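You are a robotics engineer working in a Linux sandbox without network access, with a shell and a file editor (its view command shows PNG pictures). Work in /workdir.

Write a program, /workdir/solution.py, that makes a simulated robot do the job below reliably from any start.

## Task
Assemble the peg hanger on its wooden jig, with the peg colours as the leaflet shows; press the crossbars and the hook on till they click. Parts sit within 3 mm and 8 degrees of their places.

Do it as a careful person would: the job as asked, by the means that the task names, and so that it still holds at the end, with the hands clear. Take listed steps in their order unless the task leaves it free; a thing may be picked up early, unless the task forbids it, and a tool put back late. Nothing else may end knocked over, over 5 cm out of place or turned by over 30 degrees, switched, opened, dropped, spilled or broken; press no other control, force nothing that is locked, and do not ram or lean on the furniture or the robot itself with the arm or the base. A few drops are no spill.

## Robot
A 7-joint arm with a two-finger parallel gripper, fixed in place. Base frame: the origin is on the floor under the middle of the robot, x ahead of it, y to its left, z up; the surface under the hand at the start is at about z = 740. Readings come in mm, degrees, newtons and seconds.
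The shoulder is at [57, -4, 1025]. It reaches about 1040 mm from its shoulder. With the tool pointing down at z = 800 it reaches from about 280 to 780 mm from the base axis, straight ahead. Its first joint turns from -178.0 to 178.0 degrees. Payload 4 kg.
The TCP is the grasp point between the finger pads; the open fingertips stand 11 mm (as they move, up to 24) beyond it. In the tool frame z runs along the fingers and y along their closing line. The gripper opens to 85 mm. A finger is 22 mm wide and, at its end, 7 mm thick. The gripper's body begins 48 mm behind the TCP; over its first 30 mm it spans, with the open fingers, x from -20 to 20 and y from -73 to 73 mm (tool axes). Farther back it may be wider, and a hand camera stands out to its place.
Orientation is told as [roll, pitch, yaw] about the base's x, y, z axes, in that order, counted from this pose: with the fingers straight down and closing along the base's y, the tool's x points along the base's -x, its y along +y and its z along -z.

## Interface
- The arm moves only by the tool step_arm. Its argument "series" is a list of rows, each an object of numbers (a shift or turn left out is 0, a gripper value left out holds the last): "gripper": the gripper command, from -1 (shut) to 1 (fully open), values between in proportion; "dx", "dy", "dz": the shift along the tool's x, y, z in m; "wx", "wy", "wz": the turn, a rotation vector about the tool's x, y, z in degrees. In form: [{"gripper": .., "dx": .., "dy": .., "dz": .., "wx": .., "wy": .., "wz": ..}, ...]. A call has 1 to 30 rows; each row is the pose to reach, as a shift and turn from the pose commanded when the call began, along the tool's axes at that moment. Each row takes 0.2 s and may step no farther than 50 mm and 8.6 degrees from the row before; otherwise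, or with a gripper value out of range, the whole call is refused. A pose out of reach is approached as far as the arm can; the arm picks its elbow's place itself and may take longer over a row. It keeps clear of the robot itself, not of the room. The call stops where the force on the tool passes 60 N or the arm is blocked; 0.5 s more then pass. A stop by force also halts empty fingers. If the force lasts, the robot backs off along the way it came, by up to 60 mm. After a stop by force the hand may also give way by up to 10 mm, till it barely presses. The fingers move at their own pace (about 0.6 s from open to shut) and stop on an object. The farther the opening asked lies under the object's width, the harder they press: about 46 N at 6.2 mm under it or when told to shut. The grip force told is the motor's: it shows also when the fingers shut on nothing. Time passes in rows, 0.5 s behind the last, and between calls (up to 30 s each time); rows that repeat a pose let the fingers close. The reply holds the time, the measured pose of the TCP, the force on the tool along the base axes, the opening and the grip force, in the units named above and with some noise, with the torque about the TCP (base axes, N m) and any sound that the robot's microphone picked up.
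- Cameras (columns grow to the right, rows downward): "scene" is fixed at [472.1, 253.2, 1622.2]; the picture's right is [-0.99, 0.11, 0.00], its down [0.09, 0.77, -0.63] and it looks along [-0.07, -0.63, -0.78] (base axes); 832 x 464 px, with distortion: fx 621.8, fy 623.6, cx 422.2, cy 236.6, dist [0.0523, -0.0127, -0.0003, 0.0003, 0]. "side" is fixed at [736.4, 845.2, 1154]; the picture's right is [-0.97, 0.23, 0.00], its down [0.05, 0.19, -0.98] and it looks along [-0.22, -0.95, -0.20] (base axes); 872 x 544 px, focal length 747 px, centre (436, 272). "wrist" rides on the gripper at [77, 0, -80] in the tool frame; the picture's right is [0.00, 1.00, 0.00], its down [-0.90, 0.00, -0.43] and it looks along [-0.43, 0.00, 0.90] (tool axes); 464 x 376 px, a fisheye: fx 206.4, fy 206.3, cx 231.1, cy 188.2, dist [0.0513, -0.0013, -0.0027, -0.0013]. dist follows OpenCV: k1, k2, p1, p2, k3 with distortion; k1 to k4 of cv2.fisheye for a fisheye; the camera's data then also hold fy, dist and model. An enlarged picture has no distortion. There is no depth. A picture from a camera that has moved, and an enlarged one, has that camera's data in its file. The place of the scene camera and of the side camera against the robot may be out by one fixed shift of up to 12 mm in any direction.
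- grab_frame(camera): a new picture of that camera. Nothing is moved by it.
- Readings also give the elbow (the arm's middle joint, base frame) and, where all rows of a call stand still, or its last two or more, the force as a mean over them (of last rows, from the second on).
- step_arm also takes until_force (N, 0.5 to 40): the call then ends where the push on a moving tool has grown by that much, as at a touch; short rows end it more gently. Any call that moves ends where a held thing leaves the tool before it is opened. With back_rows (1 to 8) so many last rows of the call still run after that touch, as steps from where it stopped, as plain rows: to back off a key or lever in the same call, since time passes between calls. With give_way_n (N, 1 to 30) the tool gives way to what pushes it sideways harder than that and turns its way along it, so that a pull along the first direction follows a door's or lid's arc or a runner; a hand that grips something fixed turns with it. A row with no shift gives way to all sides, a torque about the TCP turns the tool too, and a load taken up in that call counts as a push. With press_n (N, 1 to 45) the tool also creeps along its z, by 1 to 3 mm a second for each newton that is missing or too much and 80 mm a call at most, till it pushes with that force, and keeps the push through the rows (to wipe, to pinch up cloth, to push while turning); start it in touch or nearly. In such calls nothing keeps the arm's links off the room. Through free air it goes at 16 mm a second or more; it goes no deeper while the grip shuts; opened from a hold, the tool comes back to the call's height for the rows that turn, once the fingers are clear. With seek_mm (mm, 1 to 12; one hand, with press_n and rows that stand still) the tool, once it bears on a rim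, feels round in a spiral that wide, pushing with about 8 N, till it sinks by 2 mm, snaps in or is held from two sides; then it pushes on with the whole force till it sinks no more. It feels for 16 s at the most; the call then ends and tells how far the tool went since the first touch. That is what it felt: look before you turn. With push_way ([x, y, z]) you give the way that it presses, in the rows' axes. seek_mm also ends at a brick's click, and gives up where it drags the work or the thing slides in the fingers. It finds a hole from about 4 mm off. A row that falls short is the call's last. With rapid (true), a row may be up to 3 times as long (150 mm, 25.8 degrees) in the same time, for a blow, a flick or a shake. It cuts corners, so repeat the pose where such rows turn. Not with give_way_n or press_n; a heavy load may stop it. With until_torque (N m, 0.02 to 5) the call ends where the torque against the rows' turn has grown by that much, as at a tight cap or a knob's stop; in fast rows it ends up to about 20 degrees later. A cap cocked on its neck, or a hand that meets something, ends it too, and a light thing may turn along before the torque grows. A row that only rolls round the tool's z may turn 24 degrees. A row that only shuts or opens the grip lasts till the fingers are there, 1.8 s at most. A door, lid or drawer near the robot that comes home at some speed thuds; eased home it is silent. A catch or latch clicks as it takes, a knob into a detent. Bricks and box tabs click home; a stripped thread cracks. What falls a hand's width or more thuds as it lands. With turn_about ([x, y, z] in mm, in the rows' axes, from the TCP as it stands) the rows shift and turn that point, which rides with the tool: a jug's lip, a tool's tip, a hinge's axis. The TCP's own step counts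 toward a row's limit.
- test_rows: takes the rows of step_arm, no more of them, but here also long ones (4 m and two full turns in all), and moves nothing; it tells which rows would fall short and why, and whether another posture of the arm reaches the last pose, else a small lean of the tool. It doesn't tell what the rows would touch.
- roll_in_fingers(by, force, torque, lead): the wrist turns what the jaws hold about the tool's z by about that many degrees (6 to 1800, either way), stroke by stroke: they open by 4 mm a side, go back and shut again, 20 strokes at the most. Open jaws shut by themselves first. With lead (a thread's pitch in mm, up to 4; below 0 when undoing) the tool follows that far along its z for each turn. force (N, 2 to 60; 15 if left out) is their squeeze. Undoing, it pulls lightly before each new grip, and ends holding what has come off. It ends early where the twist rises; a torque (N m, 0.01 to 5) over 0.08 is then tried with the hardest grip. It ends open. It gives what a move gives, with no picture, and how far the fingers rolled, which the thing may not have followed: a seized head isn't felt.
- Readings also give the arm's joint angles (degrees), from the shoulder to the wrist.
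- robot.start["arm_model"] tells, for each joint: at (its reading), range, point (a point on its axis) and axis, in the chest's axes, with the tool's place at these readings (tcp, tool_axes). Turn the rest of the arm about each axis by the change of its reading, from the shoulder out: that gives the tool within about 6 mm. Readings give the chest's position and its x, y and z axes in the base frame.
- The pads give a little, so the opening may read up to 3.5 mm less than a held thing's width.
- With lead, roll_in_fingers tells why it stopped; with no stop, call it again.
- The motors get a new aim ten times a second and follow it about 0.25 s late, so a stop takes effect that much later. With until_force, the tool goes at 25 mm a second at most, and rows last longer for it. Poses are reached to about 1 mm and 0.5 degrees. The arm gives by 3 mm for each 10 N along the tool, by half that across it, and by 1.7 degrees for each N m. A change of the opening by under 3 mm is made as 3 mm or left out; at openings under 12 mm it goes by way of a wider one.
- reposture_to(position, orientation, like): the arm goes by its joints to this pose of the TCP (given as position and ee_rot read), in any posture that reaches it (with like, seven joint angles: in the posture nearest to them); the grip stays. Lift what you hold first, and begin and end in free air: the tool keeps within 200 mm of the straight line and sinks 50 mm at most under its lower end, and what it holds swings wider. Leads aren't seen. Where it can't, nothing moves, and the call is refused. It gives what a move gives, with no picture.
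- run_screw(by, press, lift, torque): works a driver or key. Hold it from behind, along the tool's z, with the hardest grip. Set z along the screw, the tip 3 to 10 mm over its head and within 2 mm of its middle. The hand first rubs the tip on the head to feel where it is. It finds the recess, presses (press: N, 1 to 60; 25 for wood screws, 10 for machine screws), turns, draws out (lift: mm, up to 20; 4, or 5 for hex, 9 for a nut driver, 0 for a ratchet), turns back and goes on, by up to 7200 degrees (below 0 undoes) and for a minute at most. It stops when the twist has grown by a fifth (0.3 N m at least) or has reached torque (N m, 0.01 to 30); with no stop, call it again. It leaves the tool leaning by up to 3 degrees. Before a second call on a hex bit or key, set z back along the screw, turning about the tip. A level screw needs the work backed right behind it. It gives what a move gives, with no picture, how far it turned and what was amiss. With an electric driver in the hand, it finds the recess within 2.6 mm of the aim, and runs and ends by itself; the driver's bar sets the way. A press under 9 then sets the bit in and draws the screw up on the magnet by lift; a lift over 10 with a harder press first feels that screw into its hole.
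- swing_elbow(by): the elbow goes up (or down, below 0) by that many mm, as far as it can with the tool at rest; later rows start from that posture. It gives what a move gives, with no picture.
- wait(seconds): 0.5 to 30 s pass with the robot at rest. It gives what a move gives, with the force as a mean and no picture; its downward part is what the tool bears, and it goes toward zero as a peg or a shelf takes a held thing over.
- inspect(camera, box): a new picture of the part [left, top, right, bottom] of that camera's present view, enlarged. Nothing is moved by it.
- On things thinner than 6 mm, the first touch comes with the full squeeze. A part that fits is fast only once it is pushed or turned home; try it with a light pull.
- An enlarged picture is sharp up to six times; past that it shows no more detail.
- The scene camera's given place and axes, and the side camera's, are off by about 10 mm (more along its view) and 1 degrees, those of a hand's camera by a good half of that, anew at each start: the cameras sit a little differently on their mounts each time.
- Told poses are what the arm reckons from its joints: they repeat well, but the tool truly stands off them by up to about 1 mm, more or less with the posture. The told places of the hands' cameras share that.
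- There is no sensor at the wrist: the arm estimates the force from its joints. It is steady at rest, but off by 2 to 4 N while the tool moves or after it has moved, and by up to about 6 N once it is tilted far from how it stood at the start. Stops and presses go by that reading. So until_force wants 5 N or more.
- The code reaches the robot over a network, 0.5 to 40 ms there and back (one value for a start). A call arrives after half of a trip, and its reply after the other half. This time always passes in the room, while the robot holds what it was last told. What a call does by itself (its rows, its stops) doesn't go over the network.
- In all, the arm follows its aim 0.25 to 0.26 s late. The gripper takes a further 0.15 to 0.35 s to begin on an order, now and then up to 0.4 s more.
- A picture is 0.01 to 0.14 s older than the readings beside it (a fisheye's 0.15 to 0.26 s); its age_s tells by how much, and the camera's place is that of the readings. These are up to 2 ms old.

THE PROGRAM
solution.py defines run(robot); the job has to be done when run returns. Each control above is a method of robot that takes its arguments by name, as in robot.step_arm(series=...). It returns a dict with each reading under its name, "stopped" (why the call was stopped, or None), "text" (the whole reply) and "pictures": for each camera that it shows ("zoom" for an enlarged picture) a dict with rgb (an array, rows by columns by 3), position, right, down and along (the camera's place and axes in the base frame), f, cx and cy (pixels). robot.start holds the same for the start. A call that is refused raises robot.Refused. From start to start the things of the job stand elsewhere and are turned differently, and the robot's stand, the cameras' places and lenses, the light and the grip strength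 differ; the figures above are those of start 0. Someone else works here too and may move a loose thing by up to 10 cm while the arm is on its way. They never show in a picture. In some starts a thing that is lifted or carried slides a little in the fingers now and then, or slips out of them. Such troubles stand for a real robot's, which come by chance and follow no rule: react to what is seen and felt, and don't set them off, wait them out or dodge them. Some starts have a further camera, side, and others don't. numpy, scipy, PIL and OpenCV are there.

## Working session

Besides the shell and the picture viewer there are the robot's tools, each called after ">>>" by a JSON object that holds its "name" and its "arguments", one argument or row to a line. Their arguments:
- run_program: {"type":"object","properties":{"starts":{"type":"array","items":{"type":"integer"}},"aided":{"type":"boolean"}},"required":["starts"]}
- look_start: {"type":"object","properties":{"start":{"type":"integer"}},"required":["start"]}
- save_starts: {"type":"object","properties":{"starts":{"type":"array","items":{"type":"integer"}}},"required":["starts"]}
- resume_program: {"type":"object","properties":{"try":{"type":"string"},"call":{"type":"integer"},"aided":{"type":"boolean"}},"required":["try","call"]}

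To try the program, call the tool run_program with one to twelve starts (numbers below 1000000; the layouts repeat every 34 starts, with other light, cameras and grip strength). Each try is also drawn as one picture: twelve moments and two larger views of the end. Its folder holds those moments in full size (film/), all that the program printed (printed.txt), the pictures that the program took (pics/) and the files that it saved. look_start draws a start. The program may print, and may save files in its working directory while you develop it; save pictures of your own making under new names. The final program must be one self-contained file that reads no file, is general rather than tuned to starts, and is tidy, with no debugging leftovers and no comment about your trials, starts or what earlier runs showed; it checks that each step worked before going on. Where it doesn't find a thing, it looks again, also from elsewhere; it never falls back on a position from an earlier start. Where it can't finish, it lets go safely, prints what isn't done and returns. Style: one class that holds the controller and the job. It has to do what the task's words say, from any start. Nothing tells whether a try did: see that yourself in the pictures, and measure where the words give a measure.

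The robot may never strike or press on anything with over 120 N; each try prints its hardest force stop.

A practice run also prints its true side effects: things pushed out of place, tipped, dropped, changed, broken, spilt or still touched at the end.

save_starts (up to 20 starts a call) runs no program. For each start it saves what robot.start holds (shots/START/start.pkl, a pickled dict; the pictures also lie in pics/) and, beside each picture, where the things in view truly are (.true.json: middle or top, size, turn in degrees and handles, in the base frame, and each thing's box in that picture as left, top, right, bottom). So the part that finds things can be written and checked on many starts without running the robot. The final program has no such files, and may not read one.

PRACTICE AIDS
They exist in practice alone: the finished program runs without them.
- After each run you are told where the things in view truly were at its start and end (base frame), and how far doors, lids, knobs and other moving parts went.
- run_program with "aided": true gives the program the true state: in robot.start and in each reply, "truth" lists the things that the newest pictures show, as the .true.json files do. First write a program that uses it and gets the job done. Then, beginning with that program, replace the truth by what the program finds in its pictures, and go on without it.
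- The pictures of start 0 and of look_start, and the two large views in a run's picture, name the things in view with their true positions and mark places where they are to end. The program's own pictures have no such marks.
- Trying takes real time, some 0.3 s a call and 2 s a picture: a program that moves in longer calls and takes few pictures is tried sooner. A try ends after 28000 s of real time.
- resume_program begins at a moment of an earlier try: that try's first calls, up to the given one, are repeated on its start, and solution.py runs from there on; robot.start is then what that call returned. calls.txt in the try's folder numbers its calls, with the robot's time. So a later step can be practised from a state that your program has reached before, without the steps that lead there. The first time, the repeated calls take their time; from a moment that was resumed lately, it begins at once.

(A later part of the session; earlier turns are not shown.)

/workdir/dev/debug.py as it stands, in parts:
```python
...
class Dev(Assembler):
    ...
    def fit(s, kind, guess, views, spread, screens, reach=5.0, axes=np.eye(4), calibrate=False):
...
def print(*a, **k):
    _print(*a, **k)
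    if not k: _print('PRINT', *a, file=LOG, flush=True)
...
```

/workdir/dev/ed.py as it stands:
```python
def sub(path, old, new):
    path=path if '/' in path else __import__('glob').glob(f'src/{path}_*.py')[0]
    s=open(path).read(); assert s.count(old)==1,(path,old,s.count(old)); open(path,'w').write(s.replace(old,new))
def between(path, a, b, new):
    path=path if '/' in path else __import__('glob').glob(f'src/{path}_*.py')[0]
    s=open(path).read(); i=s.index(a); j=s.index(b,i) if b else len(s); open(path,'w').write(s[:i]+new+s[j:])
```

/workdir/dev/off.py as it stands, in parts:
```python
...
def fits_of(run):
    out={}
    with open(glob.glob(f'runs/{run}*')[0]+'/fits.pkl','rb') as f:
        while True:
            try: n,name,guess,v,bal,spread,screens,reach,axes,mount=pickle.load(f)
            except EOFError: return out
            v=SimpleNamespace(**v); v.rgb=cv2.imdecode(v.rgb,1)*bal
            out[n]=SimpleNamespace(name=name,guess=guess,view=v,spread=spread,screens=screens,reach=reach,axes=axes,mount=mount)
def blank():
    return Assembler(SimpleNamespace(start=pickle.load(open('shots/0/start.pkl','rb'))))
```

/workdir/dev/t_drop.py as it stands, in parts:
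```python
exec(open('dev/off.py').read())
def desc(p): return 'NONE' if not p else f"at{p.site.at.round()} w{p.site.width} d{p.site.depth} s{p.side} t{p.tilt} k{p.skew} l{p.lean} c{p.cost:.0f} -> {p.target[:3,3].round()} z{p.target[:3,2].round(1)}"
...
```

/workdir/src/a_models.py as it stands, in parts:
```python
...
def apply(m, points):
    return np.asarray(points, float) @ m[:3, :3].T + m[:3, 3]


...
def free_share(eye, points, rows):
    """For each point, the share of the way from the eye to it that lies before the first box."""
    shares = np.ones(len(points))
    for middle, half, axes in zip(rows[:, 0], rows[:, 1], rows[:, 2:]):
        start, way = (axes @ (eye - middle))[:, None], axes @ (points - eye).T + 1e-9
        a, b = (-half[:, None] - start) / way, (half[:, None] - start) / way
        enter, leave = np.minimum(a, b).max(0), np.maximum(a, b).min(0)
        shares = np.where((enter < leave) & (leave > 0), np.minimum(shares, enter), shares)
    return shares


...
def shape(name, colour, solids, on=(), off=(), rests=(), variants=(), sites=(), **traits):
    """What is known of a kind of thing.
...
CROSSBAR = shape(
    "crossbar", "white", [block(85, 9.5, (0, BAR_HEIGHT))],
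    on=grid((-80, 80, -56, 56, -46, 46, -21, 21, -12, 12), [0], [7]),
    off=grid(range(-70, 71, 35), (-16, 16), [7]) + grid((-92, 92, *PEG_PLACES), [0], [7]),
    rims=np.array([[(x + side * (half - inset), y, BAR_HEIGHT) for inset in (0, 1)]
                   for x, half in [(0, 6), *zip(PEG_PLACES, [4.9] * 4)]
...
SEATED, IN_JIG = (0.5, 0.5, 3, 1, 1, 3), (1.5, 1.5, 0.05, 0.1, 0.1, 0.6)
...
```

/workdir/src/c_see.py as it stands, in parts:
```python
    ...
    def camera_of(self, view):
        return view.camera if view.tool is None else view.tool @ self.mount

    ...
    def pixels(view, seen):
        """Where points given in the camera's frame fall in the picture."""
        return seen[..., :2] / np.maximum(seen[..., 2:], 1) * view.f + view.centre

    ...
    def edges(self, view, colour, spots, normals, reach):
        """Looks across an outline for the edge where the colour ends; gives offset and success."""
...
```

```bash
cd /workdir && python - <<'E'
exec(open('dev/ed.py').read())
sub('a','(enter < leave) & (leave > 0), np','(enter < leave) & (enter > 0), np')
E
cat > dev/t_rims.py <<'E'
exec(open('dev/off.py').read())
j=blank(); rows={}
for run in ('019_start0','021_start36','021_start42','021_start55'):
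    for n,f in fits_of(run).items():
        if f.name!='crossbar' or tuple(f.spread)!=IN_JIG: continue
        j.mount=f.mount; rims=CROSSBAR.rims; CROSSBAR.rims=rims[:0]
        m,s=j.fit(CROSSBAR,f.guess,[f.view],f.spread,f.screens,f.reach,f.axes); CROSSBAR.rims=rims
        cam=j.camera_of(f.view); T=inv(cam)@m; out=[]
        r=apply(T,rims).reshape(10,6,2,3)
        for k in range(10):
            sp=j.pixels(f.view,r[k]); a=sp[:,0]; w=sp[:,1]-a; sc=norm(w,axis=1).mean()
            if not ((a>8)&(a<np.array(f.view.rgb.shape[1::-1])-8)).all(): continue
            o,g=j.edges(f.view,'white',a,w/norm(w,axis=1,keepdims=True),int(2*sc))
            if g.sum()>3 and k>1: out.append(f'{np.diff(norm(r[k,0],axis=1))[0]:.2f}:{np.median(o[g])/sc:.1f}')
        print(run[4:],n,f'{s:.2f}',*out)
E
python dev/t_rims.py
```

```text
start0 46 0.95 -0.14:0.8 0.09:0.3 0.06:0.6 -0.11:-0.7
start0 51 0.95 -0.10:0.5 0.05:0.6 0.09:0.3 -0.14:-0.4
start0 56 0.95 -0.14:0.8 0.09:0.2
start0 62 0.95 0.06:-0.4 0.08:0.3 -0.13:0.7
start0 68 0.95 -0.12:-0.7 0.08:0.5 0.07:0.3 -0.12:1.6
start0 333 0.95 -0.13:0.8 0.08:0.3 0.06:0.6 -0.11:0.5
start0 338 0.95 -0.13:-1.6 0.08:-0.3 0.07:0.3 -0.12:0.8
start36 46 0.95 -0.11:0.6 0.07:0.3 0.08:0.5 -0.12:-0.7
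start36 51 0.95 -0.11:0.5 0.06:0.5 0.08:0.3 -0.13:-0.5
start36 56 0.95 -0.13:0.6 0.08:0.3
start42 35 0.95 -0.10:-0.7 0.05:0.6 0.09:0.3 -0.14:0.8
start42 40 0.95 -0.14:-0.4 0.09:0.3 0.06:0.5 -0.11:0.5
start42 45 0.93 0.09:0.2 -0.14:0.8
start42 51 0.95 -0.14:-0.4 0.09:0.3 0.06:-0.2
start42 57 0.95 -0.10:-0.6 0.05:0.5 0.09:0.3 -0.14:0.8
start42 62 0.95 -0.14:-0.4 0.09:0.3 0.06:0.5 -0.11:0.6
start42 67 0.95 -0.10:-1.8 0.10:0.3 -0.14:0.8
start42 73 0.95 -0.14:-0.4 0.09:0.3 0.06:-0.0
start42 79 0.95 -0.14:0.8 0.09:0.2 0.06:0.6 -0.11:-0.7
start42 84 0.95 -0.11:0.6 0.06:0.5 0.08:0.3 -0.13:-0.4
start42 89 0.95 -0.14:0.8 0.09:0.3 -0.11:-1.9
start42 95 0.95 -0.11:-2.0 0.06:-0.6 0.08:0.3 -0.13:-0.5
start55 37 0.05 -0.13:-0.1 0.09:-0.2 0.06:1.0 -0.11:-0.1
```

```bash
cd /workdir; ls; ls dev; wc -l src/*.py; cat src/a_models.py
```

```text
dev
pics
runs
shots
solution.py
src
start0
v
base.py
build.py
cal0.py
cal1.py
cal2.py
debug.py
ed.py
ev.py
geo.py
he0.npy
lookup.py
m_full.py
m_hook.py
m_survey.py
meas.py
meas2.py
mont.py
off.py
sheet.py
show.py
t_27.py
t_drop.py
t_find.py
t_holes.py
t_hook.py
t_ik.py
t_leaf.py
t_one.py
t_ortho.py
t_ov.py
t_parts.py
t_plan.py
t_refit.py
t_rims.py
t_see.py
why.py
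  399 src/a_models.py
  188 src/b_move.py
  226 src/c_see.py
  211 src/d_survey.py
   92 src/e_plan.py
  319 src/f_handle.py
    4 src/z_end.py
 1439 total
"""Assembles the peg hanger on its wooden jig.

The hand camera is calibrated on the jig, and every part is measured by fitting its outline to
the pictures: where it lies, how it sits in the fingers and where it has ended up.
Lengths are in mm, angles in degrees, poses are 4 x 4 matrices.
"""
import itertools
import re
from types import SimpleNamespace

import cv2
import numpy as np
from numpy.linalg import inv, norm
from scipy.ndimage import gaussian_filter1d
from scipy.spatial.transform import Rotation

X, Y, Z = np.eye(3)


# ---------------------------------------------------------------------------------- geometry

def pose(at=(0, 0, 0), turn=(0, 0, 0)):
    """The pose with this origin and this rotation vector."""
    m = np.eye(4)
    m[:3, :3] = cv2.Rodrigues(np.radians(np.asarray(turn, float)))[0]
    m[:3, 3] = at
    return m


def frame(at, y, z):
    """The pose with this origin and z axis, and with its y axis as near to y as can be."""
    z = unit(z)
    x = unit(np.cross(y, z))
    m = pose(at)
    m[:3, :3] = np.column_stack([x, np.cross(z, x), z])
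    return m


def unit(v):
    return np.asarray(v, float) / (norm(v) + 1e-12)


def apply(m, points):
    return np.asarray(points, float) @ m[:3, :3].T + m[:3, 3]


def turn_of(m):
    return Rotation.from_matrix(m[:3, :3]).as_rotvec(degrees=True)


def nudged(m, step, pivot):
    """m shifted by step[:3] and turned by step[3:6] about the pivot."""
    return pose(pivot + step[:3], step[3:6]) @ pose(-pivot) @ m


def raised(m, height):
    return pose(Z * height) @ m


def backed(tool, distance):
    return tool @ pose(-Z * distance)


def upright(tool):
    return spun(tool[:3, 3], unit(np.cross(tool[:3, 2], -Z)) * slant(tool[:3, 2], -Z)) @ tool


def distance(a, b):
    return norm(a[:3, 3] - b[:3, 3])


def angle(a, b, about):
    return np.degrees(np.arctan2(np.cross(a, b) @ about, a @ b))


def slant(direction, reference=Z):
    return np.degrees(np.arccos(np.clip(direction @ reference, -1, 1)))


CORNERS = np.array(list(itertools.product((-1, 1), repeat=3)), float)


def block(x, y, z, bevel=0.0):
    """A box between these limits; a single number stands for plus and minus that much."""
    limits = np.array([(-v, v) if np.isscalar(v) else sorted(v) for v in (x, y, z)], float)
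    half, place = np.diff(limits)[:, 0] / 2, pose(limits.mean(1))
    points = np.vstack([CORNERS * (half - bevel * (1 - axis)) for axis in (X, Y, Z)])
    return SimpleNamespace(place=place, half=half, points=apply(place, np.unique(points, axis=0)))


def rod(start, end, radius, bevel=0.0):
    """A cylinder between two points of the xz plane."""
    start, end = np.array(start, float), np.array(end, float)
    place, reach = frame((start + end) / 2, Y, end - start), norm(end - start) / 2
    rings = {(radius, reach - bevel), (radius - bevel, reach)}
    points = [(r * np.cos(a), r * np.sin(a), side * h) for r, h in rings for side in (-1, 1)
              for a in np.radians(np.arange(0, 360, 15))]
    return SimpleNamespace(place=place, half=np.array([radius, radius, reach]),
                           points=apply(place, points))


def boxes(solids, m=np.eye(4), grow=0.0):
    """The solids' bounding boxes at pose m, a row each: middle, half sizes and the three axes."""
    rows = []
    for solid in solids:
        place = m @ solid.place
        rows.append(np.vstack([place[:3, 3], solid.half + grow, place[:3, :3].T]))
    return np.array(rows).reshape(-1, 5, 3)


NO_BOXES = boxes([])


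def moved(m, rows):
    return np.concatenate([apply(m, rows[:, :1]), rows[:, 1:2], rows[:, 2:] @ m[:3, :3].T], 1)


def corners(rows):
    return rows[:, :1] + (CORNERS * rows[:, 1:2]) @ rows[:, 2:]


def gap(first, second, most=25.0):
    """A lower bound of the distance between two sets of boxes; negative where they overlap."""
    spans = [np.einsum("ni,nij->nj", rows[:, 1], abs(rows[:, 2:])) for rows in (first, second)]
    apart = abs(first[:, None, 0] - second[None, :, 0]) - spans[0][:, None] - spans[1][None]
    i, j = np.nonzero(apart.max(2) < most)
    if not len(i):
        return most
    a, b = first[i], second[j]
    crossed = np.cross(a[:, 2:, None], b[:, None, 2:]).reshape(-1, 9, 3)
    axes = np.concatenate([a[:, 2:], b[:, 2:], crossed], 1)
    length = norm(axes, axis=2)
    room = abs(np.einsum("nkj,nj->nk", axes, a[:, 0] - b[:, 0]))
    for rows in (a, b):
        room -= np.einsum("nki,ni->nk", abs(axes @ rows[:, 2:].transpose(0, 2, 1)), rows[:, 1])
    room = np.where(length > 1e-3, room / np.maximum(length, 1e-3), -np.inf)
    return min(most, room.max(1).min())


def free_share(eye, points, rows):
    """For each point, the share of the way from the eye to it that lies before the first box."""
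    shares = np.ones(len(points))
    for middle, half, axes in zip(rows[:, 0], rows[:, 1], rows[:, 2:]):
        start, way = (axes @ (eye - middle))[:, None], axes @ (points - eye).T + 1e-9
        a, b = (-half[:, None] - start) / way, (half[:, None] - start) / way
        enter, leave = np.minimum(a, b).max(0), np.maximum(a, b).min(0)
        shares = np.where((enter < leave) & (enter > 0), np.minimum(shares, enter), shares)
    return shares


def grown(rows, margin):
    return rows + np.outer([0, 1, 0, 0, 0], np.full(3, margin))


def space(low, high, step=(2.5, 2.5, 4)):
    """A block of space, cut into cells."""
    return SimpleNamespace(origin=pose(low), step=np.array(step, float),
                           size=[int(n) + 1 for n in np.subtract(high, low) / step])


# ---------------------------------------------------------------------------------- the robot

TOOL_DOWN = np.diag([-1.0, 1, -1, 1])
MOUNT = frame((77, 0, -80), (-0.9029, 0, -0.4299), (-0.4299, 0, 0.9029))
HOME = pose((0, 190, 330), Z * 90) @ TOOL_DOWN
UPPER_ARM, FOREARM, HAND_LENGTH = 421.0, 314.5, 309.5
PAD_WIDTH = 22.0
TABLE_HEIGHT = 740.0
HOVER, RELEASE = 70.0, 8.0
TRIES, SETBACKS = 6, 24
TILTS = (0, 4, -4, 10, -10, 20, -20, 32, -32, 42, -42, 48, -48, 54, -54, 60, -60)
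SQUARE = [(0, 0)]
TWISTED = [(skew, lean) for skew in (0, -15, 15, -30, 30) for lean in (0, -4, 4, -10, 10, -18, 18)]


def tip_reach(opening):
    """How far the fingertips stand beyond the TCP."""
    return np.sqrt(57.15 ** 2 - (opening / 2 - 5.5) ** 2) - 33.1


def finger_boxes(opening):
    tip, face = tip_reach(opening), opening / 2
    solids = [block(20, max(68, min(face + 46, 73)), (-82, -48))]
    for side in (-1, 1):
        for width, inner, outer, near, far in ((11, 0, 7.5, 0, 38), (8, 7.5, 14.5, 6, 40),
                                               (19.5, 0.5, 31, 38, 58), (19.5, 0.5, 46, 52, 72)):
            limits = side * (face + inner), side * min(face + outer, 73)
            solids.append(block(width, limits, (tip - far, tip - near)))
    return boxes(solids)


HAND_BOXES = boxes([block(22, 46, (-105, -80)), block(41, 41, (-250, -102)),
                    block(58, 58, (-360, -250)), block((-58, -30), 18, (-124, -80)),
                    block((50, 107), 21, (-124, -79)), block((39, 90), 48, (-169, -139))])


# ---------------------------------------------------------------------------------- the things

def shape(name, colour, solids, on=(), off=(), rests=(), variants=(), sites=(), **traits):
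    """What is known of a kind of thing.

    on and off are points that do and don't show its colour, rests the ways that it comes to lie,
    variants the poses that look alike from afar, and sites the places where it can be gripped.
    rims are points on the edges of its holes, each paired with a point inside the hole.
    """
    points = np.vstack([solid.points for solid in solids])
    kind = SimpleNamespace(name=name, colour=colour, solids=solids, points=points,
                           boxes=boxes(solids), middle=(points.min(0) + points.max(0)) / 2,
                           on=np.array(on, float), off=np.array(off, float), sites=sites,
                           rests=[pose(turn=turn) for turn in rests or [(0, 0, 0)]],
                           variants=[np.eye(4), *variants], likes=[np.eye(4), pose(turn=Z * 180)],
                           rims=np.zeros((0, 2, 3)), top_edges_only=False, clicks=False,
                           small=False, slides=False, slack=4.5, straddle=10.0)
    vars(kind).update(traits)
    return kind


def site(at, across, width, depth, cost=0.0, spare=10.0, most_tilt=90):
    """A grip about a point: the closing line, and how far the pads reach down past the point."""
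    return SimpleNamespace(at=np.array(at, float), across=unit(across), width=width, depth=depth,
                           cost=cost, opening=width + spare, most_tilt=most_tilt)


def gripping(m, grip):
    """The tool pose for a grip on a thing at m.

    A grip is a site taken either way round, with the hand tilted about the closing line and, in
    a tight place, turned askew or leaning sideways.
    """
    site, tilt = grip.site, np.radians(max(abs(grip.tilt), 0.01))
    sign = -1 if grip.tilt < 0 else 1
    upright = frame(apply(m, site.at), m[:3, :3] @ site.across * grip.side, -Z)
    rise = max(0, (site.opening / 2 + 7.5) * np.sin(np.radians(abs(grip.lean))) - 0.5)
    upright = upright @ pose(-Z * rise, Z * grip.skew) @ pose(turn=X * grip.lean)
    chord = min(site.depth / (np.sin(tilt) * np.cos(tilt)), PAD_WIDTH / np.cos(tilt))
    corner = (-sign * (chord / 2 - site.depth * np.tan(tilt)), 0, site.depth)
    return (upright @ pose(corner, Y * grip.tilt)
            @ pose((sign * PAD_WIDTH / 2, 0, -tip_reach(site.width))))


def held_by(tool, m, site):
    """The pose in the tool's frame that a thing at m takes when the pads shut on the site."""
    m = inv(tool) @ m
    at, across = apply(m, site.at), m[:3, :3] @ site.across
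    across *= np.sign(across[1])
    return pose(-Y * at[1]) @ spun(at, unit(np.cross(across, Y)) * slant(across, Y)) @ m


def rested(kind, m, floor):
    """The pose nearest to m in which the thing lies on a floor of that height."""
    ups = [m[:3, :3] @ turn[:3, :3] @ rest[2, :3] for rest in kind.rests for turn in kind.likes]
    up = min(ups, key=slant)
    m = spun(apply(m, kind.middle), unit(np.cross(up, Z)) * slant(up)) @ m
    return raised(m, floor - apply(m, kind.points)[:, 2].min())


def spun(about, turn):
    return pose(about, turn) @ pose(-np.array(about, float))


def grid(xs, ys, zs):
    return list(itertools.product(xs, ys, zs))


BAR_PLACES = (75, 0, -75)
PEG_PLACES = (-68, -33, 33, 68)
CRADLE_FLOOR, SPINE_HEIGHT, BAR_HEIGHT, PEG_SHANK = 70.0, 10.0, 8.0, 57.0
BAR_REACH, POST = 85.0, 50.0

JIG = shape(
    "jig", "wood",
    [block(125.8, 60, (8, 8.1))]
    + [block((x - 7.9, x + 7.9), (y - 4.9, y + 4.9), (8, 80), 0.5)
       for x in BAR_PLACES for y in (-50.5, 50.5)]
    + [block((side * 98.6, side * 119.2), 12.4, (8, 77.8)) for side in (-1, 1)],
    on=grid(range(-115, 116, 46), (-52, 0, 52), [8]),
    off=grid(range(-115, 116, 46), (-72, 72), [8]) + grid((-140, 140), (-45, 0, 45), [8]))
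JIG_BOXES = np.vstack([JIG.boxes[1:7], boxes(
    [block(126, 60, (0, 8)), block(11.5, 83, (0, 4.5))]
    + [block((side * 98.5, side * 119.3), 12.5, (8, CRADLE_FLOOR)) for side in (-1, 1)]
    + [block((side * 98.5, side * 119.3), (edge * 8.3, edge * 12.5), (CRADLE_FLOOR, 78))
       for side in (-1, 1) for edge in (-1, 1)])])

HANGER = boxes([block(125, 90, (0, 100))])

SOCKETS = grid((-60, -20, 20, 60), (-40, 0, 40), [6])
RACK = shape(
    "rack", "pegs", [block((x - 8, x + 8), (y - 6, y + 6), (63, 72), 0.6) for x, y, _ in SOCKETS],
    on=[(x, y, 70) for x, y, _ in SOCKETS], off=grid((-40, 0, 40), (-20, 20), [70]))
RACK_BOXES = boxes([block(80, (-100, 60), (0, 6))]
                   + [block((x - 9, x + 9), (y - 8, y + 8), (6, 31)) for x, y, _ in SOCKETS])

LEAFLET = shape(
    "leaflet", "white", [block(210, (-0.1, 0), (0, 305))],
    on=grid(np.linspace(-205, 205, 15), [0], [4.6]),
    off=grid(range(-200, 201, 50), [7], [0.6]) + grid((-216, -221, 216, 221), [0], [4.6]),
    rests=[(30, 0, 0)], middle=np.zeros(3))
PANEL_MIDDLE, PANEL_SCALE = np.array([-101, 0, 45]), 0.41

SPINE = shape(
    "spine", "teal",
    [block(115, 8, (0, SPINE_HEIGHT), 0.3), rod((0, 0, 17), (0, 0, 29), 2, 0.6)]
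    + [block((x - 3, x + 3), 5, (9, 17.5), 0.6) for x in BAR_PLACES],
    on=grid(np.linspace(-110, 110, 12), [0], [8]),
    off=grid(range(-100, 101, 50), (-16, 16), [8]) + grid((-123, 123), (-3, 0, 3), [8]),
    rests=[(0, 0, 0), (90, 0, 0), (-90, 0, 0)],
    top_edges_only=True, entry=8.0, shoulder=SPINE_HEIGHT,
    variants=[spun((0, 0, 7), X * roll) for roll in (90, -90)],
    sites=[site((x, 0, 5), Y, 16, 3, abs(x) / 8) for x in (0, -25, 25, -50, 50, -75, 75)])

CROSSBAR = shape(
    "crossbar", "white", [block(85, 9.5, (0, BAR_HEIGHT))],
    on=grid((-80, 80, -56, 56, -46, 46, -21, 21, -12, 12), [0], [7]),
    off=grid(range(-70, 71, 35), (-16, 16), [7]) + grid((-92, 92, *PEG_PLACES), [0], [7]),
    rims=np.array([[(x + side * (half - inset), y, BAR_HEIGHT) for inset in (0, 1)]
                   for x, half in [(0, 6), *zip(PEG_PLACES, [4.9] * 4)]
                   for side in (-1, 1) for y in np.linspace(-3, 3, 6)]),
    top_edges_only=True, entry=19.0, clicks=True, shoulder=BAR_HEIGHT,
    sites=[site((x, 0, 4), Y, 19, 2, abs(x) / 2) for x in (0, -20, 20, -50, 50)])


def peg_shape(colour):
    return shape(
        colour + " peg", colour,
        [block(8, 6, (PEG_SHANK, 66), 0.7), block(5.2, 4, (6, PEG_SHANK + 1)), block(3.1, 4, (0, 7))],
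        on=grid([0], [0], (62, 30, 54, 46, 38)),
        off=grid((-14, 14), [0], [62]) + grid([0], (-13, 13), [62]),
        rests=[(0, 0, 0), (-88, 0, 0), (0, 87, 0)], entry=PEG_SHANK, shoulder=66.0, slack=24.0,
        small=True, slides=True, straddle=0.0,
        variants=[spun((0, 0, 33), Z * turn) for turn in (90, 45, -45)],
        sites=[site(Z * 61.5, Y, 12, 2.5, 0, 9, 20), site(Z * 61.5, X, 16, 2.5, 10, 9, 20),
               site(Z * 61.5, Y, 12, 6.5, 12, 9), site(Z * 61.5, X, 16, 4.5, 14, 9),
               site(Z * 33, Z, 66, 3, 50, 10, 10)]
        + [site(Z * z, across, width, 3, 30, 12, 32) for z in (12, 26, 40)
           for across, width in ((Y, 8), (X, 10.4))])


RING, RING_RADIUS, WIRE_RADIUS = Z * 51.5, 18.0, 3.0


def ring_ray(degrees):
    return X * np.sin(np.radians(degrees)) + Z * np.cos(np.radians(degrees))


WIRE = [Z * 17, Z * 27] + [RING + RING_RADIUS * ring_ray(a) for a in np.linspace(-115, 110, 8)]
HOOK = shape(
    "hook", "teal",
    [rod((0, 0, 0), (0, 0, 18), 8, 0.3)]
    + [rod(a, b, WIRE_RADIUS) for a, b in zip(WIRE, WIRE[1:])],
    on=[Z * 9, WIRE[5], Z * 3, Z * 15, (WIRE[1] + WIRE[2]) / 2] + WIRE[1:],
    off=[RING, RING + 8 * Z, RING - 8 * X, Z * -7, Z * 80, (13, 0, 29), (-14, 0, 23)],
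    rests=[(0, 0, 0), (95, 0, 0), (-95, 0, 0)], likes=[np.eye(4)], entry=11.0, clicks=True,
    small=True, shoulder=18.0,
    sites=[site(Z * 10, X, 16, 6), site(Z * 17, X, 16, 7, 2), site(Z * 24, Y, 6, 4.5, 0, 16),
           site(Z * 10, X, 16, 3, 25, 8, 10)]
    + [site(RING + 15.6 * ring_ray(a), ring_ray(a), 11, depth, 20 - depth, 8, 32)
       for a in range(-75, 76, 15) for depth in (2.4, 5)])
PEGS = {colour: peg_shape(colour) for colour in ("red", "yellow", "blue")}
PARTS = {kind.name: (kind, count) for kind, count
         in [(CROSSBAR, 3), (SPINE, 1), (HOOK, 1)] + [(peg, 4) for peg in PEGS.values()]}

# How far a pose may be off, in shifts and turns, for a thing that lies flat and for any other.
RESTING, LOOSE = (4, 4, 0.05, 0.1, 0.1, 5), (3, 3, 2, 5, 5, 5)
SEATED, IN_JIG = (0.5, 0.5, 3, 1, 1, 3), (1.5, 1.5, 0.05, 0.1, 0.1, 0.6)
IN_FINGERS, SLID = (3, 0.5, 0.7, 0.7, 2, 0.7), (6, 0.5, 4, 2, 8, 2)
GAUGED = (1, 0.5, 0.03, 0.7, 1.5, 0.7)


def Thing(kind, m, spread):
    return SimpleNamespace(kind=kind, pose=m, spread=spread, seated=False)


def room_to_hanger(thing):
    return gap(moved(thing.pose, thing.kind.boxes), HANGER)


def colour_map(rgb, colour):
    """How much each pixel looks like that colour, from 0 to 1."""
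    if colour == "pegs":
        return np.max([colour_map(rgb, name) for name in PEGS], axis=0)
    r, g, b = cv2.split(cv2.GaussianBlur(rgb, (0, 0), 0.7))
    top = np.maximum(np.maximum(r, g), b) + 12
    if colour == "white":
        low = np.minimum(np.minimum(r, g), b)
        return np.clip((low / max(np.percentile(low, 99), 150) - 0.35) / 0.45, 0, 1)
    if colour == "wood":
        return np.clip((g - b - abs(r + b - 2 * g) / 2 - 8) / 20, 0, 1)
    lead, low, high = {
        "teal": (np.minimum(g, b) - r - abs(g - b), 0.12, 0.36),
        "red": (r - np.maximum(g, b), 0.34, 0.52),
        "yellow": (np.minimum(r, g) - b, 0.34, 0.52),
        "blue": (b - np.maximum(r, g), 0.16, 0.36),
        "brown": (r - b, 0.10, 0.22)}[colour]
    return np.clip((lead / top - low) / (high - low), 0, 1)


class Trouble(Exception):
    """A step did not go as planned."""
```

```bash
cd /workdir; cat src/b_move.py src/c_see.py
```

```text
class Assembler:
    """The controller of the arm, and the job that it does.

    Poses are kept in the jig's frame: its origin is on the table under the middle of the jig,
    x runs to the left along the spine and y toward the robot.
    """

    def __init__(self, robot):
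        self.robot, self.mount, self.balance = robot, MOUNT, np.ones(3, np.float32)
        self.origin = pose(Z * TABLE_HEIGHT)
        joints = robot.start["arm_model"]["point"]
        self.shoulder = np.add(robot.start["chest position"], (*joints[0][:2], joints[1][2]))
        self.fixtures, self.things = {}, []
        self.table = self.leaflet = self.rack = self.held = self.grip = None
        self.clicked, self.held_width, self.idle_push = False, 0.0, 0.0
        self.note(robot.start)
        self.aim = self.tool

    # ------------------------------------------------------------------------------ moving

    def note(self, reply):
        """Takes over the readings of a reply."""
        tool = pose(reply["position"])
        tool[:3, :3] = Rotation.from_euler("xyz", reply["ee_rot"], degrees=True).as_matrix()
        self.tool = inv(self.origin) @ tool @ TOOL_DOWN
        self.joints, self.opening = reply["joint angles"], reply["opening"]
        self.push = reply["wrist_force"][2]
        for sound in re.findall("snap|click|pop", str(reply.get("heard"))):
            self.clicked = sound != "pop"
        return reply["stopped"]

    def step(self, poses, opening=None, **options):
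        """Leads the tool through the poses; tells why it was stopped, if it was.

        Rows count from the pose last commanded, which is kept track of as the aim.
        """
        for first in range(0, len(poses), 24):
            rows = []
            for m in poses[first:first + 24]:
                local = inv(self.aim) @ m
                values = [*local[:3, 3] / 1000, *turn_of(local)]
                rows.append(dict(zip(("dx", "dy", "dz", "wx", "wy", "wz"), map(float, values))))
                if opening is not None:
                    rows[-1]["gripper"] = float(np.clip(opening / 42.5 - 1, -1, 1))
            stopped, self.aim = self.note(self.robot.step_arm(series=rows, **options)), m
            if stopped or distance(self.tool, m) > 45:
                self.aim = self.tool
                return stopped or "out of reach"
        return None

    def move(self, poses, opening=None):
        """Moves through free air and learns from where the arm comes to rest.

        A large error is a lasting offset of the aim, a small one mostly the joints' friction.
        """
        stopped = self.step(poses + poses[-1:] * 2, opening)
        if stopped:
            raise Trouble(f"the arm was stopped on its way ({stopped})")
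        error = np.append(self.tool[:3, 3] - self.aim[:3, 3], turn_of(self.tool @ inv(self.aim)))
        gains = np.clip(abs(error) / (1.6, 1.6, 1.6, 1, 1, 1), 0.35, 1)
        self.aim, self.idle_push = nudged(self.aim, gains * error, self.aim[:3, 3]), self.push

    def posture(self, tool):
        """The arm at a tool pose, elbow up: its bearing and span, and the wrist's three joints."""
        tool = self.origin @ tool
        line = tool[:3, 3] - tool[:3, 2] * HAND_LENGTH - self.shoulder
        span = norm(line)
        along = (UPPER_ARM ** 2 - FOREARM ** 2 + span ** 2) / (2 * span)
        up = unit(Z * span ** 2 - line * line[2]) * np.sqrt(max(UPPER_ARM ** 2 - along ** 2, 0))
        forearm = unit(line * (1 - along / span) - up)
        bend_axis = forearm @ tool[:3, :2]
        return SimpleNamespace(bearing=np.degrees(np.arctan2(line[1], line[0])), span=span,
                               twist=slant(unit(np.cross(forearm, tool[:3, 2])), unit(np.cross(Z, line))),
                               bend=slant(forearm, tool[:3, 2]),
                               roll=np.degrees(np.arctan2(bend_axis[1], bend_axis[0])))

    def reaches(self, tool):
        arm = self.posture(tool)
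        return arm.span < 727 and arm.twist < 100 and 27 < arm.bend < 112 and abs(arm.roll) < 165

    def drawn_in(self, tool):
        """The tool pose, shifted toward the robot as far as the arm needs."""
        inward = unit((apply(inv(self.origin), self.shoulder) - tool[:3, 3]) * (1, 1, 0))
        while self.posture(tool).span > 720 and norm((self.origin @ tool)[:2, 3]) > 350:
            tool = pose(inward * 10) @ tool
        return tool

    def line(self, start, end, stride=42.0):
        """Poses from start to end, turning the way round that the last joint allows."""
        leans = [unit(np.cross(-Z, m[:3, 2])) * slant(m[:3, 2], -Z) for m in (start, end)]
        yaws = [angle(Y, (pose(turn=-lean) @ m)[:3, 1], Z) for lean, m in zip(leans, (start, end))]
        arms = [self.posture(m) for m in (start, end)]
        turn = yaws[1] - yaws[0]
        allowed = arms[1].roll + arms[1].bearing - arms[0].roll - arms[0].bearing
        if norm(turn_of(inv(start) @ end)) < 10:
            allowed = 0
        turn += 360 * round((allowed - turn) / 360)
        count = max(distance(start, end) / stride,
                    (abs(turn) + norm(leans[1] - leans[0])) / min(7.0, stride / 3))
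        return [pose(start[:3, 3] * (1 - t) + end[:3, 3] * t, leans[0] * (1 - t) + leans[1] * t)
                @ pose(turn=Z * (yaws[0] + turn * t)) @ TOOL_DOWN
                for t in np.linspace(0, 1, int(count) + 2)[1:]]

    def obstacles(self, *but):
        things = [moved(thing.pose, thing.kind.boxes) for thing in self.things
                  if not any(thing is other for other in (self.held, *but))]
        return np.vstack([NO_BOXES, *self.fixtures.values(), *things])

    def body(self, opening):
        """The hand with what it holds, as boxes in the tool's frame."""
        held = moved(self.grip, self.held.kind.boxes) if self.held else NO_BOXES
        return np.vstack([HAND_BOXES, finger_boxes(opening), held])

    def travel(self, target, opening=None):
        """Takes the hand up, over everything and down to a pose in free air."""
        body, obstacles = self.body(max(self.opening, opening or 0)), self.obstacles()
        headroom = 15 + max([95] + [apply(thing.pose, thing.kind.points)[:, 2].max()
                                    for thing in self.things if thing is not self.held])

        def aloft(tool, shift=(0, 0, 0)):
            lowest = corners(moved(tool, body))[..., 2].min()
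            return self.drawn_in(pose(shift) @ raised(tool, max(0, headroom - lowest)))

        def path(stops, stride):
            return [m for a, b in zip([self.aim] + stops, stops) if not np.allclose(a, b)
                    for m in self.line(a, b, stride)]

        def room(poses):
            return min([12] + [gap(moved(m, body), obstacles) for m in poses])

        def merit(stops):
            poses = path(stops, 18)
            return min(enough, room(poses)) - 4 * any(self.posture(m).bend < 25 for m in poses)

        if distance(self.aim, target) < 3 and norm(turn_of(inv(self.aim) @ target)) < 3:
            return self.move([target], opening)
        if gap(moved(target, self.body(opening or self.opening)), obstacles) < -2:
            raise Trouble("no room for the hand")
        if self.awkward() and distance(self.aim, HOME) > 10:
            self.move(path([aloft(self.aim), pose(HOME[:3, 3] - self.aim[:3, 3]) @ self.aim], 42))
            self.straighten(HOME)
        up, over = aloft(self.aim), aloft(target)
        routes = [[up, over, target]] + [
            [up, aloft(upright(up), shift), aloft(upright(over), shift), over, target]
            for shift in ((0, 0, 0), (0, 0, 40), (0, 70, 20), (0, 150, 50), (80, 150, 50))]
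        enough = room([self.aim, target]) - 1
        route = max(routes, key=merit)
        if room(path(route, 18)) < min(enough, 1):
            raise Trouble("no free way for the hand")
        self.move(path(route, 42) + [target], opening)
        if distance(self.tool, target) > 2:
            self.settle(target)

    def settle(self, target, tolerance=2.0):
        """Moves straight to a pose nearby, and again if the error is beyond the tolerance."""
        for _ in range(3):
            self.move(self.line(self.aim, target, 20))
            if distance(self.tool, target) + norm(turn_of(inv(self.tool) @ target)) < tolerance:
                return
        if distance(self.tool, target) > max(2.5, tolerance):
            raise Trouble("the arm does not reach its aim")

    def feel(self, *legs):
        """Moves slowly along legs, each a pose and a stride; tells whether something was met."""
        poses = [self.aim]
        for target, stride in legs:
            poses += self.line(poses[-1], target, stride)
        stopped = self.step(poses[1:] + [target] * 2, until_force=8)
        return bool(stopped) or distance(self.tool, target) > 2.2

    def set_fingers(self, opening):
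        self.step([self.aim] * 3, opening)

    def awkward(self):
        """Whether the elbow has swung far aside or the wrist has flipped over."""
        return (abs(self.joints[2]) > 60 or min(self.joints[1], self.joints[5]) < 0
                or abs(self.joints[6] - self.posture(self.tool).roll) > 70)

    def straighten(self, target):
        """Goes to a pose in free air by the joints, into the plain posture."""
        arm, goal = self.posture(target), self.origin @ target @ TOOL_DOWN
        self.note(self.robot.reposture_to(
            position=goal[:3, 3].tolist(),
            orientation=Rotation.from_matrix(goal[:3, :3]).as_euler("xyz", degrees=True).tolist(),
            like=[float(v) for v in (arm.bearing, 25, 0, 70, 0, arm.bend, arm.roll)]))
        self.aim = self.tool

    # ------------------------------------------------------------------------------ seeing

    def view_of(self, picture, on_hand=True):
        """A picture with its camera; a hand picture keeps the pose of the tool instead."""
        camera = inv(self.origin) @ frame(picture["position"], picture["down"], picture["along"])
        view = SimpleNamespace(rgb=picture["rgb"] * self.balance, f=picture["f"], maps={},
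                               centre=np.array([picture["cx"], picture["cy"]]), camera=camera,
                               tool=None, opening=self.opening)
        if on_hand:
            view.tool = camera @ inv(MOUNT)
            view.tool[:3, 3] = self.tool[:3, 3]
        return view

    def camera_of(self, view):
        return view.camera if view.tool is None else view.tool @ self.mount

    @staticmethod
    def pixels(view, seen):
        """Where points given in the camera's frame fall in the picture."""
        return seen[..., :2] / np.maximum(seen[..., 2:], 1) * view.f + view.centre

    @staticmethod
    def coloured(view, colour):
        if colour not in view.maps:
            view.maps[colour] = colour_map(view.rgb, colour)
        return view.maps[colour]

    def look(self, points, margin=8.0):
        """An enlarged hand picture that takes in these points and a margin round them."""
        lens = self.robot.start["pictures"]["wrist"]
        height, width = lens["rgb"].shape[:2]
        points = (np.asarray(points)[:, None] + CORNERS * margin).reshape(-1, 3)
        seen = apply(inv(self.tool @ self.mount), points)
        off_axis = np.maximum(norm(seen[:, :2], axis=1), 1e-6)
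        theta = np.minimum(np.arctan2(off_axis, seen[:, 2]), np.radians(50))
        spots = seen[:, :2] * (lens["f"] * theta * (1 + lens["dist"][0] * theta ** 2)
                               / off_axis)[:, None] + (lens["cx"], lens["cy"])
        middle, half = (spots.min(0) + spots.max(0)) / 2, np.maximum(np.ptp(spots, axis=0) / 2, 30)
        box = np.clip([*(middle - half), *(middle + half)], 0, [width, height] * 2)
        reply = self.robot.inspect(camera="wrist", box=[int(v) for v in box])
        return self.view_of(reply["pictures"]["zoom"])

    def outline(self, kind, m, view, screens):
        """Points on the thing's visible outline, their pixels and their outward directions."""
        camera = self.camera_of(view)
        to_camera = inv(camera) @ m
        pieces = []
        for solid in kind.solids:
            points, seen = solid.points, apply(to_camera, solid.points)
            if seen[:, 2].min() < 20:
                continue
            spots = self.pixels(view, seen)
            order = cv2.convexHull(spots.astype(np.float32), returnPoints=False)[:, 0]
            sides = np.roll(spots[order], -1, 0) - spots[order]
            lengths = norm(sides, axis=1) + 1e-9
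            outward = sides[:, ::-1] * (1, -1) / lengths[:, None]
            marks = np.arange(1.0, lengths.sum(), max(4.0, lengths.sum() / 400))
            side = np.searchsorted(np.cumsum(lengths), marks)
            if kind.top_edges_only:
                axis = abs(m[2, :3]).argmax()
                on_top = (points[order, axis] - solid.place[axis, 3]) * m[2, axis] > 0
                wanted = (on_top & np.roll(on_top, -1))[side]
                marks, side = marks[wanted], side[wanted]
            share = ((marks - np.cumsum(lengths)[side]) / lengths[side] + 1)[:, None]
            samples = points[order][side] * (1 - share) + points[np.roll(order, -1)][side] * share
            pieces.append((samples, outward[side], outward, (outward * spots[order]).sum(1)))
        if not pieces:
            return np.zeros((0, 3)), np.zeros((0, 2)), np.zeros((0, 2))
        points, normals = (np.vstack([piece[k] for piece in pieces]) for k in (0, 1))
        spots = self.pixels(view, apply(to_camera, points))
        outer = np.all([((spots + 2 * normals) @ outward.T - offsets).max(1) > 0
                        for _, _, outward, offsets in pieces], axis=0)
        rims = apply(to_camera, kind.rims)
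        near = np.diff(norm(rims, axis=2))[:, 0] > 0.12
        ways = np.diff(self.pixels(view, rims[near]), axis=1)[:, 0]
        points = np.vstack([points[outer], kind.rims[near, 0]])
        normals = np.vstack([normals[outer], ways / norm(ways, axis=1, keepdims=True)])
        spots = self.pixels(view, apply(to_camera, points))
        keep = ((spots > 4) & (spots < np.array(view.rgb.shape[1::-1]) - 5)).all(1)
        if view.tool is not None:
            screens = np.vstack([screens, moved(view.tool, finger_boxes(view.opening))])
        eye, places = camera[:3, 3], apply(m, points[keep])
        keep[keep] = (1 - free_share(eye, places, screens)) * norm(places - eye, axis=1) < 2.5
        return points[keep], spots[keep], normals[keep]

    def edges(self, view, colour, spots, normals, reach):
        """Looks across an outline for the edge where the colour ends; gives offset and success."""
        steps = np.arange(-reach - 4, reach + 4.1, 0.5, dtype=np.float32)
        across = spots[:, None] + normals[:, None] * steps[:, None]
        along = (normals[:, ::-1] * (1, -1))[:, None]

        def profile(image):
            return sum(cv2.remap(image, (across + k * along).astype(np.float32), None,
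                                 cv2.INTER_LINEAR, borderMode=cv2.BORDER_REPLICATE)
                       for k in (-1.5, 0, 1.5)) / 3

        slope = 2 * norm(gaussian_filter1d(profile(view.rgb), 1.6, axis=1, order=1), axis=2)
        share = profile(self.coloured(view, colour))
        drop = share[:, 2:-14] - share[:, 14:-2]
        before, peak, after = slope[:, 7:-9], slope[:, 8:-8], slope[:, 9:-7]
        is_edge = (peak >= before) & (peak > after) & (peak > 3) & (drop > 0.15)
        merit = is_edge * np.sqrt(peak) * drop * (1 - 0.5 * abs(steps[8:-8]) / reach)
        best = np.arange(len(spots)), merit.argmax(1)
        bend = np.minimum(before[best] - 2 * peak[best] + after[best], -1e-6)
        return steps[8:-8][best[1]] + (before[best] - after[best]) / (4 * bend), merit[best] > 0

    def fit(self, kind, guess, views, spread, screens, reach=5.0, axes=np.eye(4), calibrate=False):
        """Fits the thing's outline to the views; gives its pose and how well they bear it out.

        That support is the share of the outline that lies on edges, in the weakest direction.
        spread tells how far the guess may be off, in shifts and turns along the given axes.
        With calibrate, the camera's place on the hand is fitted too.
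        """
        local, mount = inv(axes) @ guess, self.mount
        pivot = apply(local, kind.middle)
        spread = np.array([*spread, 0.3] + [6, 6, 6, 0.7, 0.7, 0.7] * calibrate, float)

        def place(x):
            if calibrate:
                self.mount = mount @ pose(x[7:10], x[10:])
            return axes @ nudged(local, x, pivot)

        def misses(x, found):
            m = place(x)
            return np.concatenate([
                ((self.pixels(view, apply(inv(self.camera_of(view)) @ m, points)) - targets)
                 * normals).sum(1) + x[6] for view, points, targets, normals, _ in found])

        x, support = np.zeros(len(spread)), 0.0
        for span in np.geomspace(reach, 0.6, 3 + int(np.log2(reach))):
            m, found, total = place(x), [], np.eye(2)
            for view in views:
                points, spots, normals = self.outline(kind, m, view, screens)
                if len(points) < 8:
                    continue
                scale = view.f / np.median(apply(inv(self.camera_of(view)) @ m, points)[:, 2])
                offsets, good = self.edges(view, kind.colour, spots, normals,
                                           int(max(3, span * scale)))
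                targets = spots + normals * offsets[:, None]
                found.append((view, points[good], targets[good], normals[good],
                              np.full(good.sum(), max(scale, 2.5))))
                total += normals.T @ normals
            if sum(len(entry[1]) for entry in found) < 15:
                return place(np.zeros(len(spread))), 0.0
            scales = np.concatenate([entry[4] for entry in found])
            for width in (span / 2, span / 4, span / 4):
                miss = misses(x, found)
                slopes = np.column_stack([(misses(x + 0.01 * step, found) - miss) / 0.01
                                          for step in np.eye(len(x))])
                weights = 1 / (1 + (miss / scales / width) ** 2) / (0.4 * scales) ** 2
                x -= np.linalg.solve((slopes.T * weights) @ slopes + np.diag(spread ** -2),
                                     (slopes.T * weights) @ miss + x / spread ** 2)
            borne = np.vstack([entry[3] for entry in found])[abs(misses(x, found)) < 0.5 * scales]
            support = np.linalg.eigvals(inv(total) @ borne.T @ borne).real.min()
        return place(x), support

    def screen(self, views, screens):
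        """Notes for each pixel the height below which these boxes hide what lies there."""
        for view in views:
            camera, size = self.camera_of(view), view.rgb.shape[1::-1]
            columns, rows = np.meshgrid(*(np.linspace(1, n - 2, n // 3) for n in size))
            rays = np.dstack([(np.dstack([columns, rows]) - view.centre) / view.f, rows * 0 + 1])
            eye, ends = camera[:3, 3], apply(camera, 3000 * rays.reshape(-1, 3))
            fingers = NO_BOXES if view.tool is None else moved(view.tool, finger_boxes(view.opening))
            shares = free_share(eye, ends, np.vstack([grown(screens, 1.5), fingers]))
            heights = np.where(shares < 1, eye[2] + shares * (ends[:, 2] - eye[2]), -100)
            view.floor = cv2.resize(np.float32(heights.reshape(rows.shape)), size,
                                    interpolation=cv2.INTER_NEAREST)

    def evidence(self, views, colour, area):
        """For each cell of an area, the share of the views reaching it that show that colour."""
        votes, voters = np.zeros((2, *area.size[::-1]), np.float32)
        for view in views:
            lens = np.array([[view.f, 0, view.centre[0]], [0, view.f, view.centre[1]], [0, 0, 1]])
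            cells = lens @ (inv(self.camera_of(view)) @ area.origin)[:3] * (*area.step, 1)
            for level in range(area.size[2]):
                clear = np.float32(view.floor < area.origin[2, 3] + level * area.step[2] + 4)
                plane = np.column_stack([cells[:, :2], cells[:, 3] + level * cells[:, 2]])
                for layer, total in ((self.coloured(view, colour) * clear, votes), (clear, voters)):
                    total[level] += cv2.warpPerspective(layer, plane, tuple(area.size[:2]),
                                                        flags=cv2.INTER_LINEAR | cv2.WARP_INVERSE_MAP)
        return votes / np.maximum(voters, min(len(views), 1.6))

    @staticmethod
    def best_match(kind, volume, area, turns):
        """The pose at which the thing's colour pattern fits the evidence best, and its score.

        turns lists orientations, each with a handicap; lying on the table earns a small bonus.
        """
        cells = np.argwhere(volume > 0.55)[:, ::-1]
        cells = cells[::max(1, len(cells) // 30000)]
        limit = np.array(area.size) - 1

        def sample(spots):
            inside = np.clip(spots, 0, limit)
            return volume[inside[..., 2], inside[..., 1], inside[..., 0]]

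        best = -1.0, None
        for turn, handicap in turns:
            on, off = (np.rint(apply(turn, points - kind.on[0]) / area.step).astype(int)
                       for points in (kind.on, kind.off))
            left = cells[sample(cells + on[1]) > 0.3]
            left = left[sample(left + on[-1]) > 0.2]
            if not len(left):
                continue
            scores = (sample(left[:, None] + on).mean(1) - 0.7 * sample(left[:, None] + off).mean(1)
                      - handicap)
            lowest = left[:, 2] * area.step[2] + apply(turn, kind.points - kind.on[0])[:, 2].min()
            scores -= 0.06 * (lowest > 9) + 0.03 * np.maximum(-lowest - 4, 0)
            k = scores.argmax()
            if scores[k] > best[0]:
                best = scores[k], area.origin @ pose(left[k] * area.step) @ turn @ pose(-kind.on[0])
        return best

    @staticmethod
    def turns_of(kind, leans=(0,)):
        """The orientations in which to search for a thing."""
        long_axis = np.eye(3)[np.ptp(kind.points, axis=0).argmax()]
        turns = []
        for rest in kind.rests:
            hinge = unit(np.cross(apply(rest, long_axis), Z))
            for lean in leans if hinge.any() else (0,):
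                turns += [(pose(turn=Z * yaw) @ pose(turn=hinge * lean) @ rest, 0.08 * (lean != 0))
                          for yaw in range(0, 360, 5)]
        return turns
```

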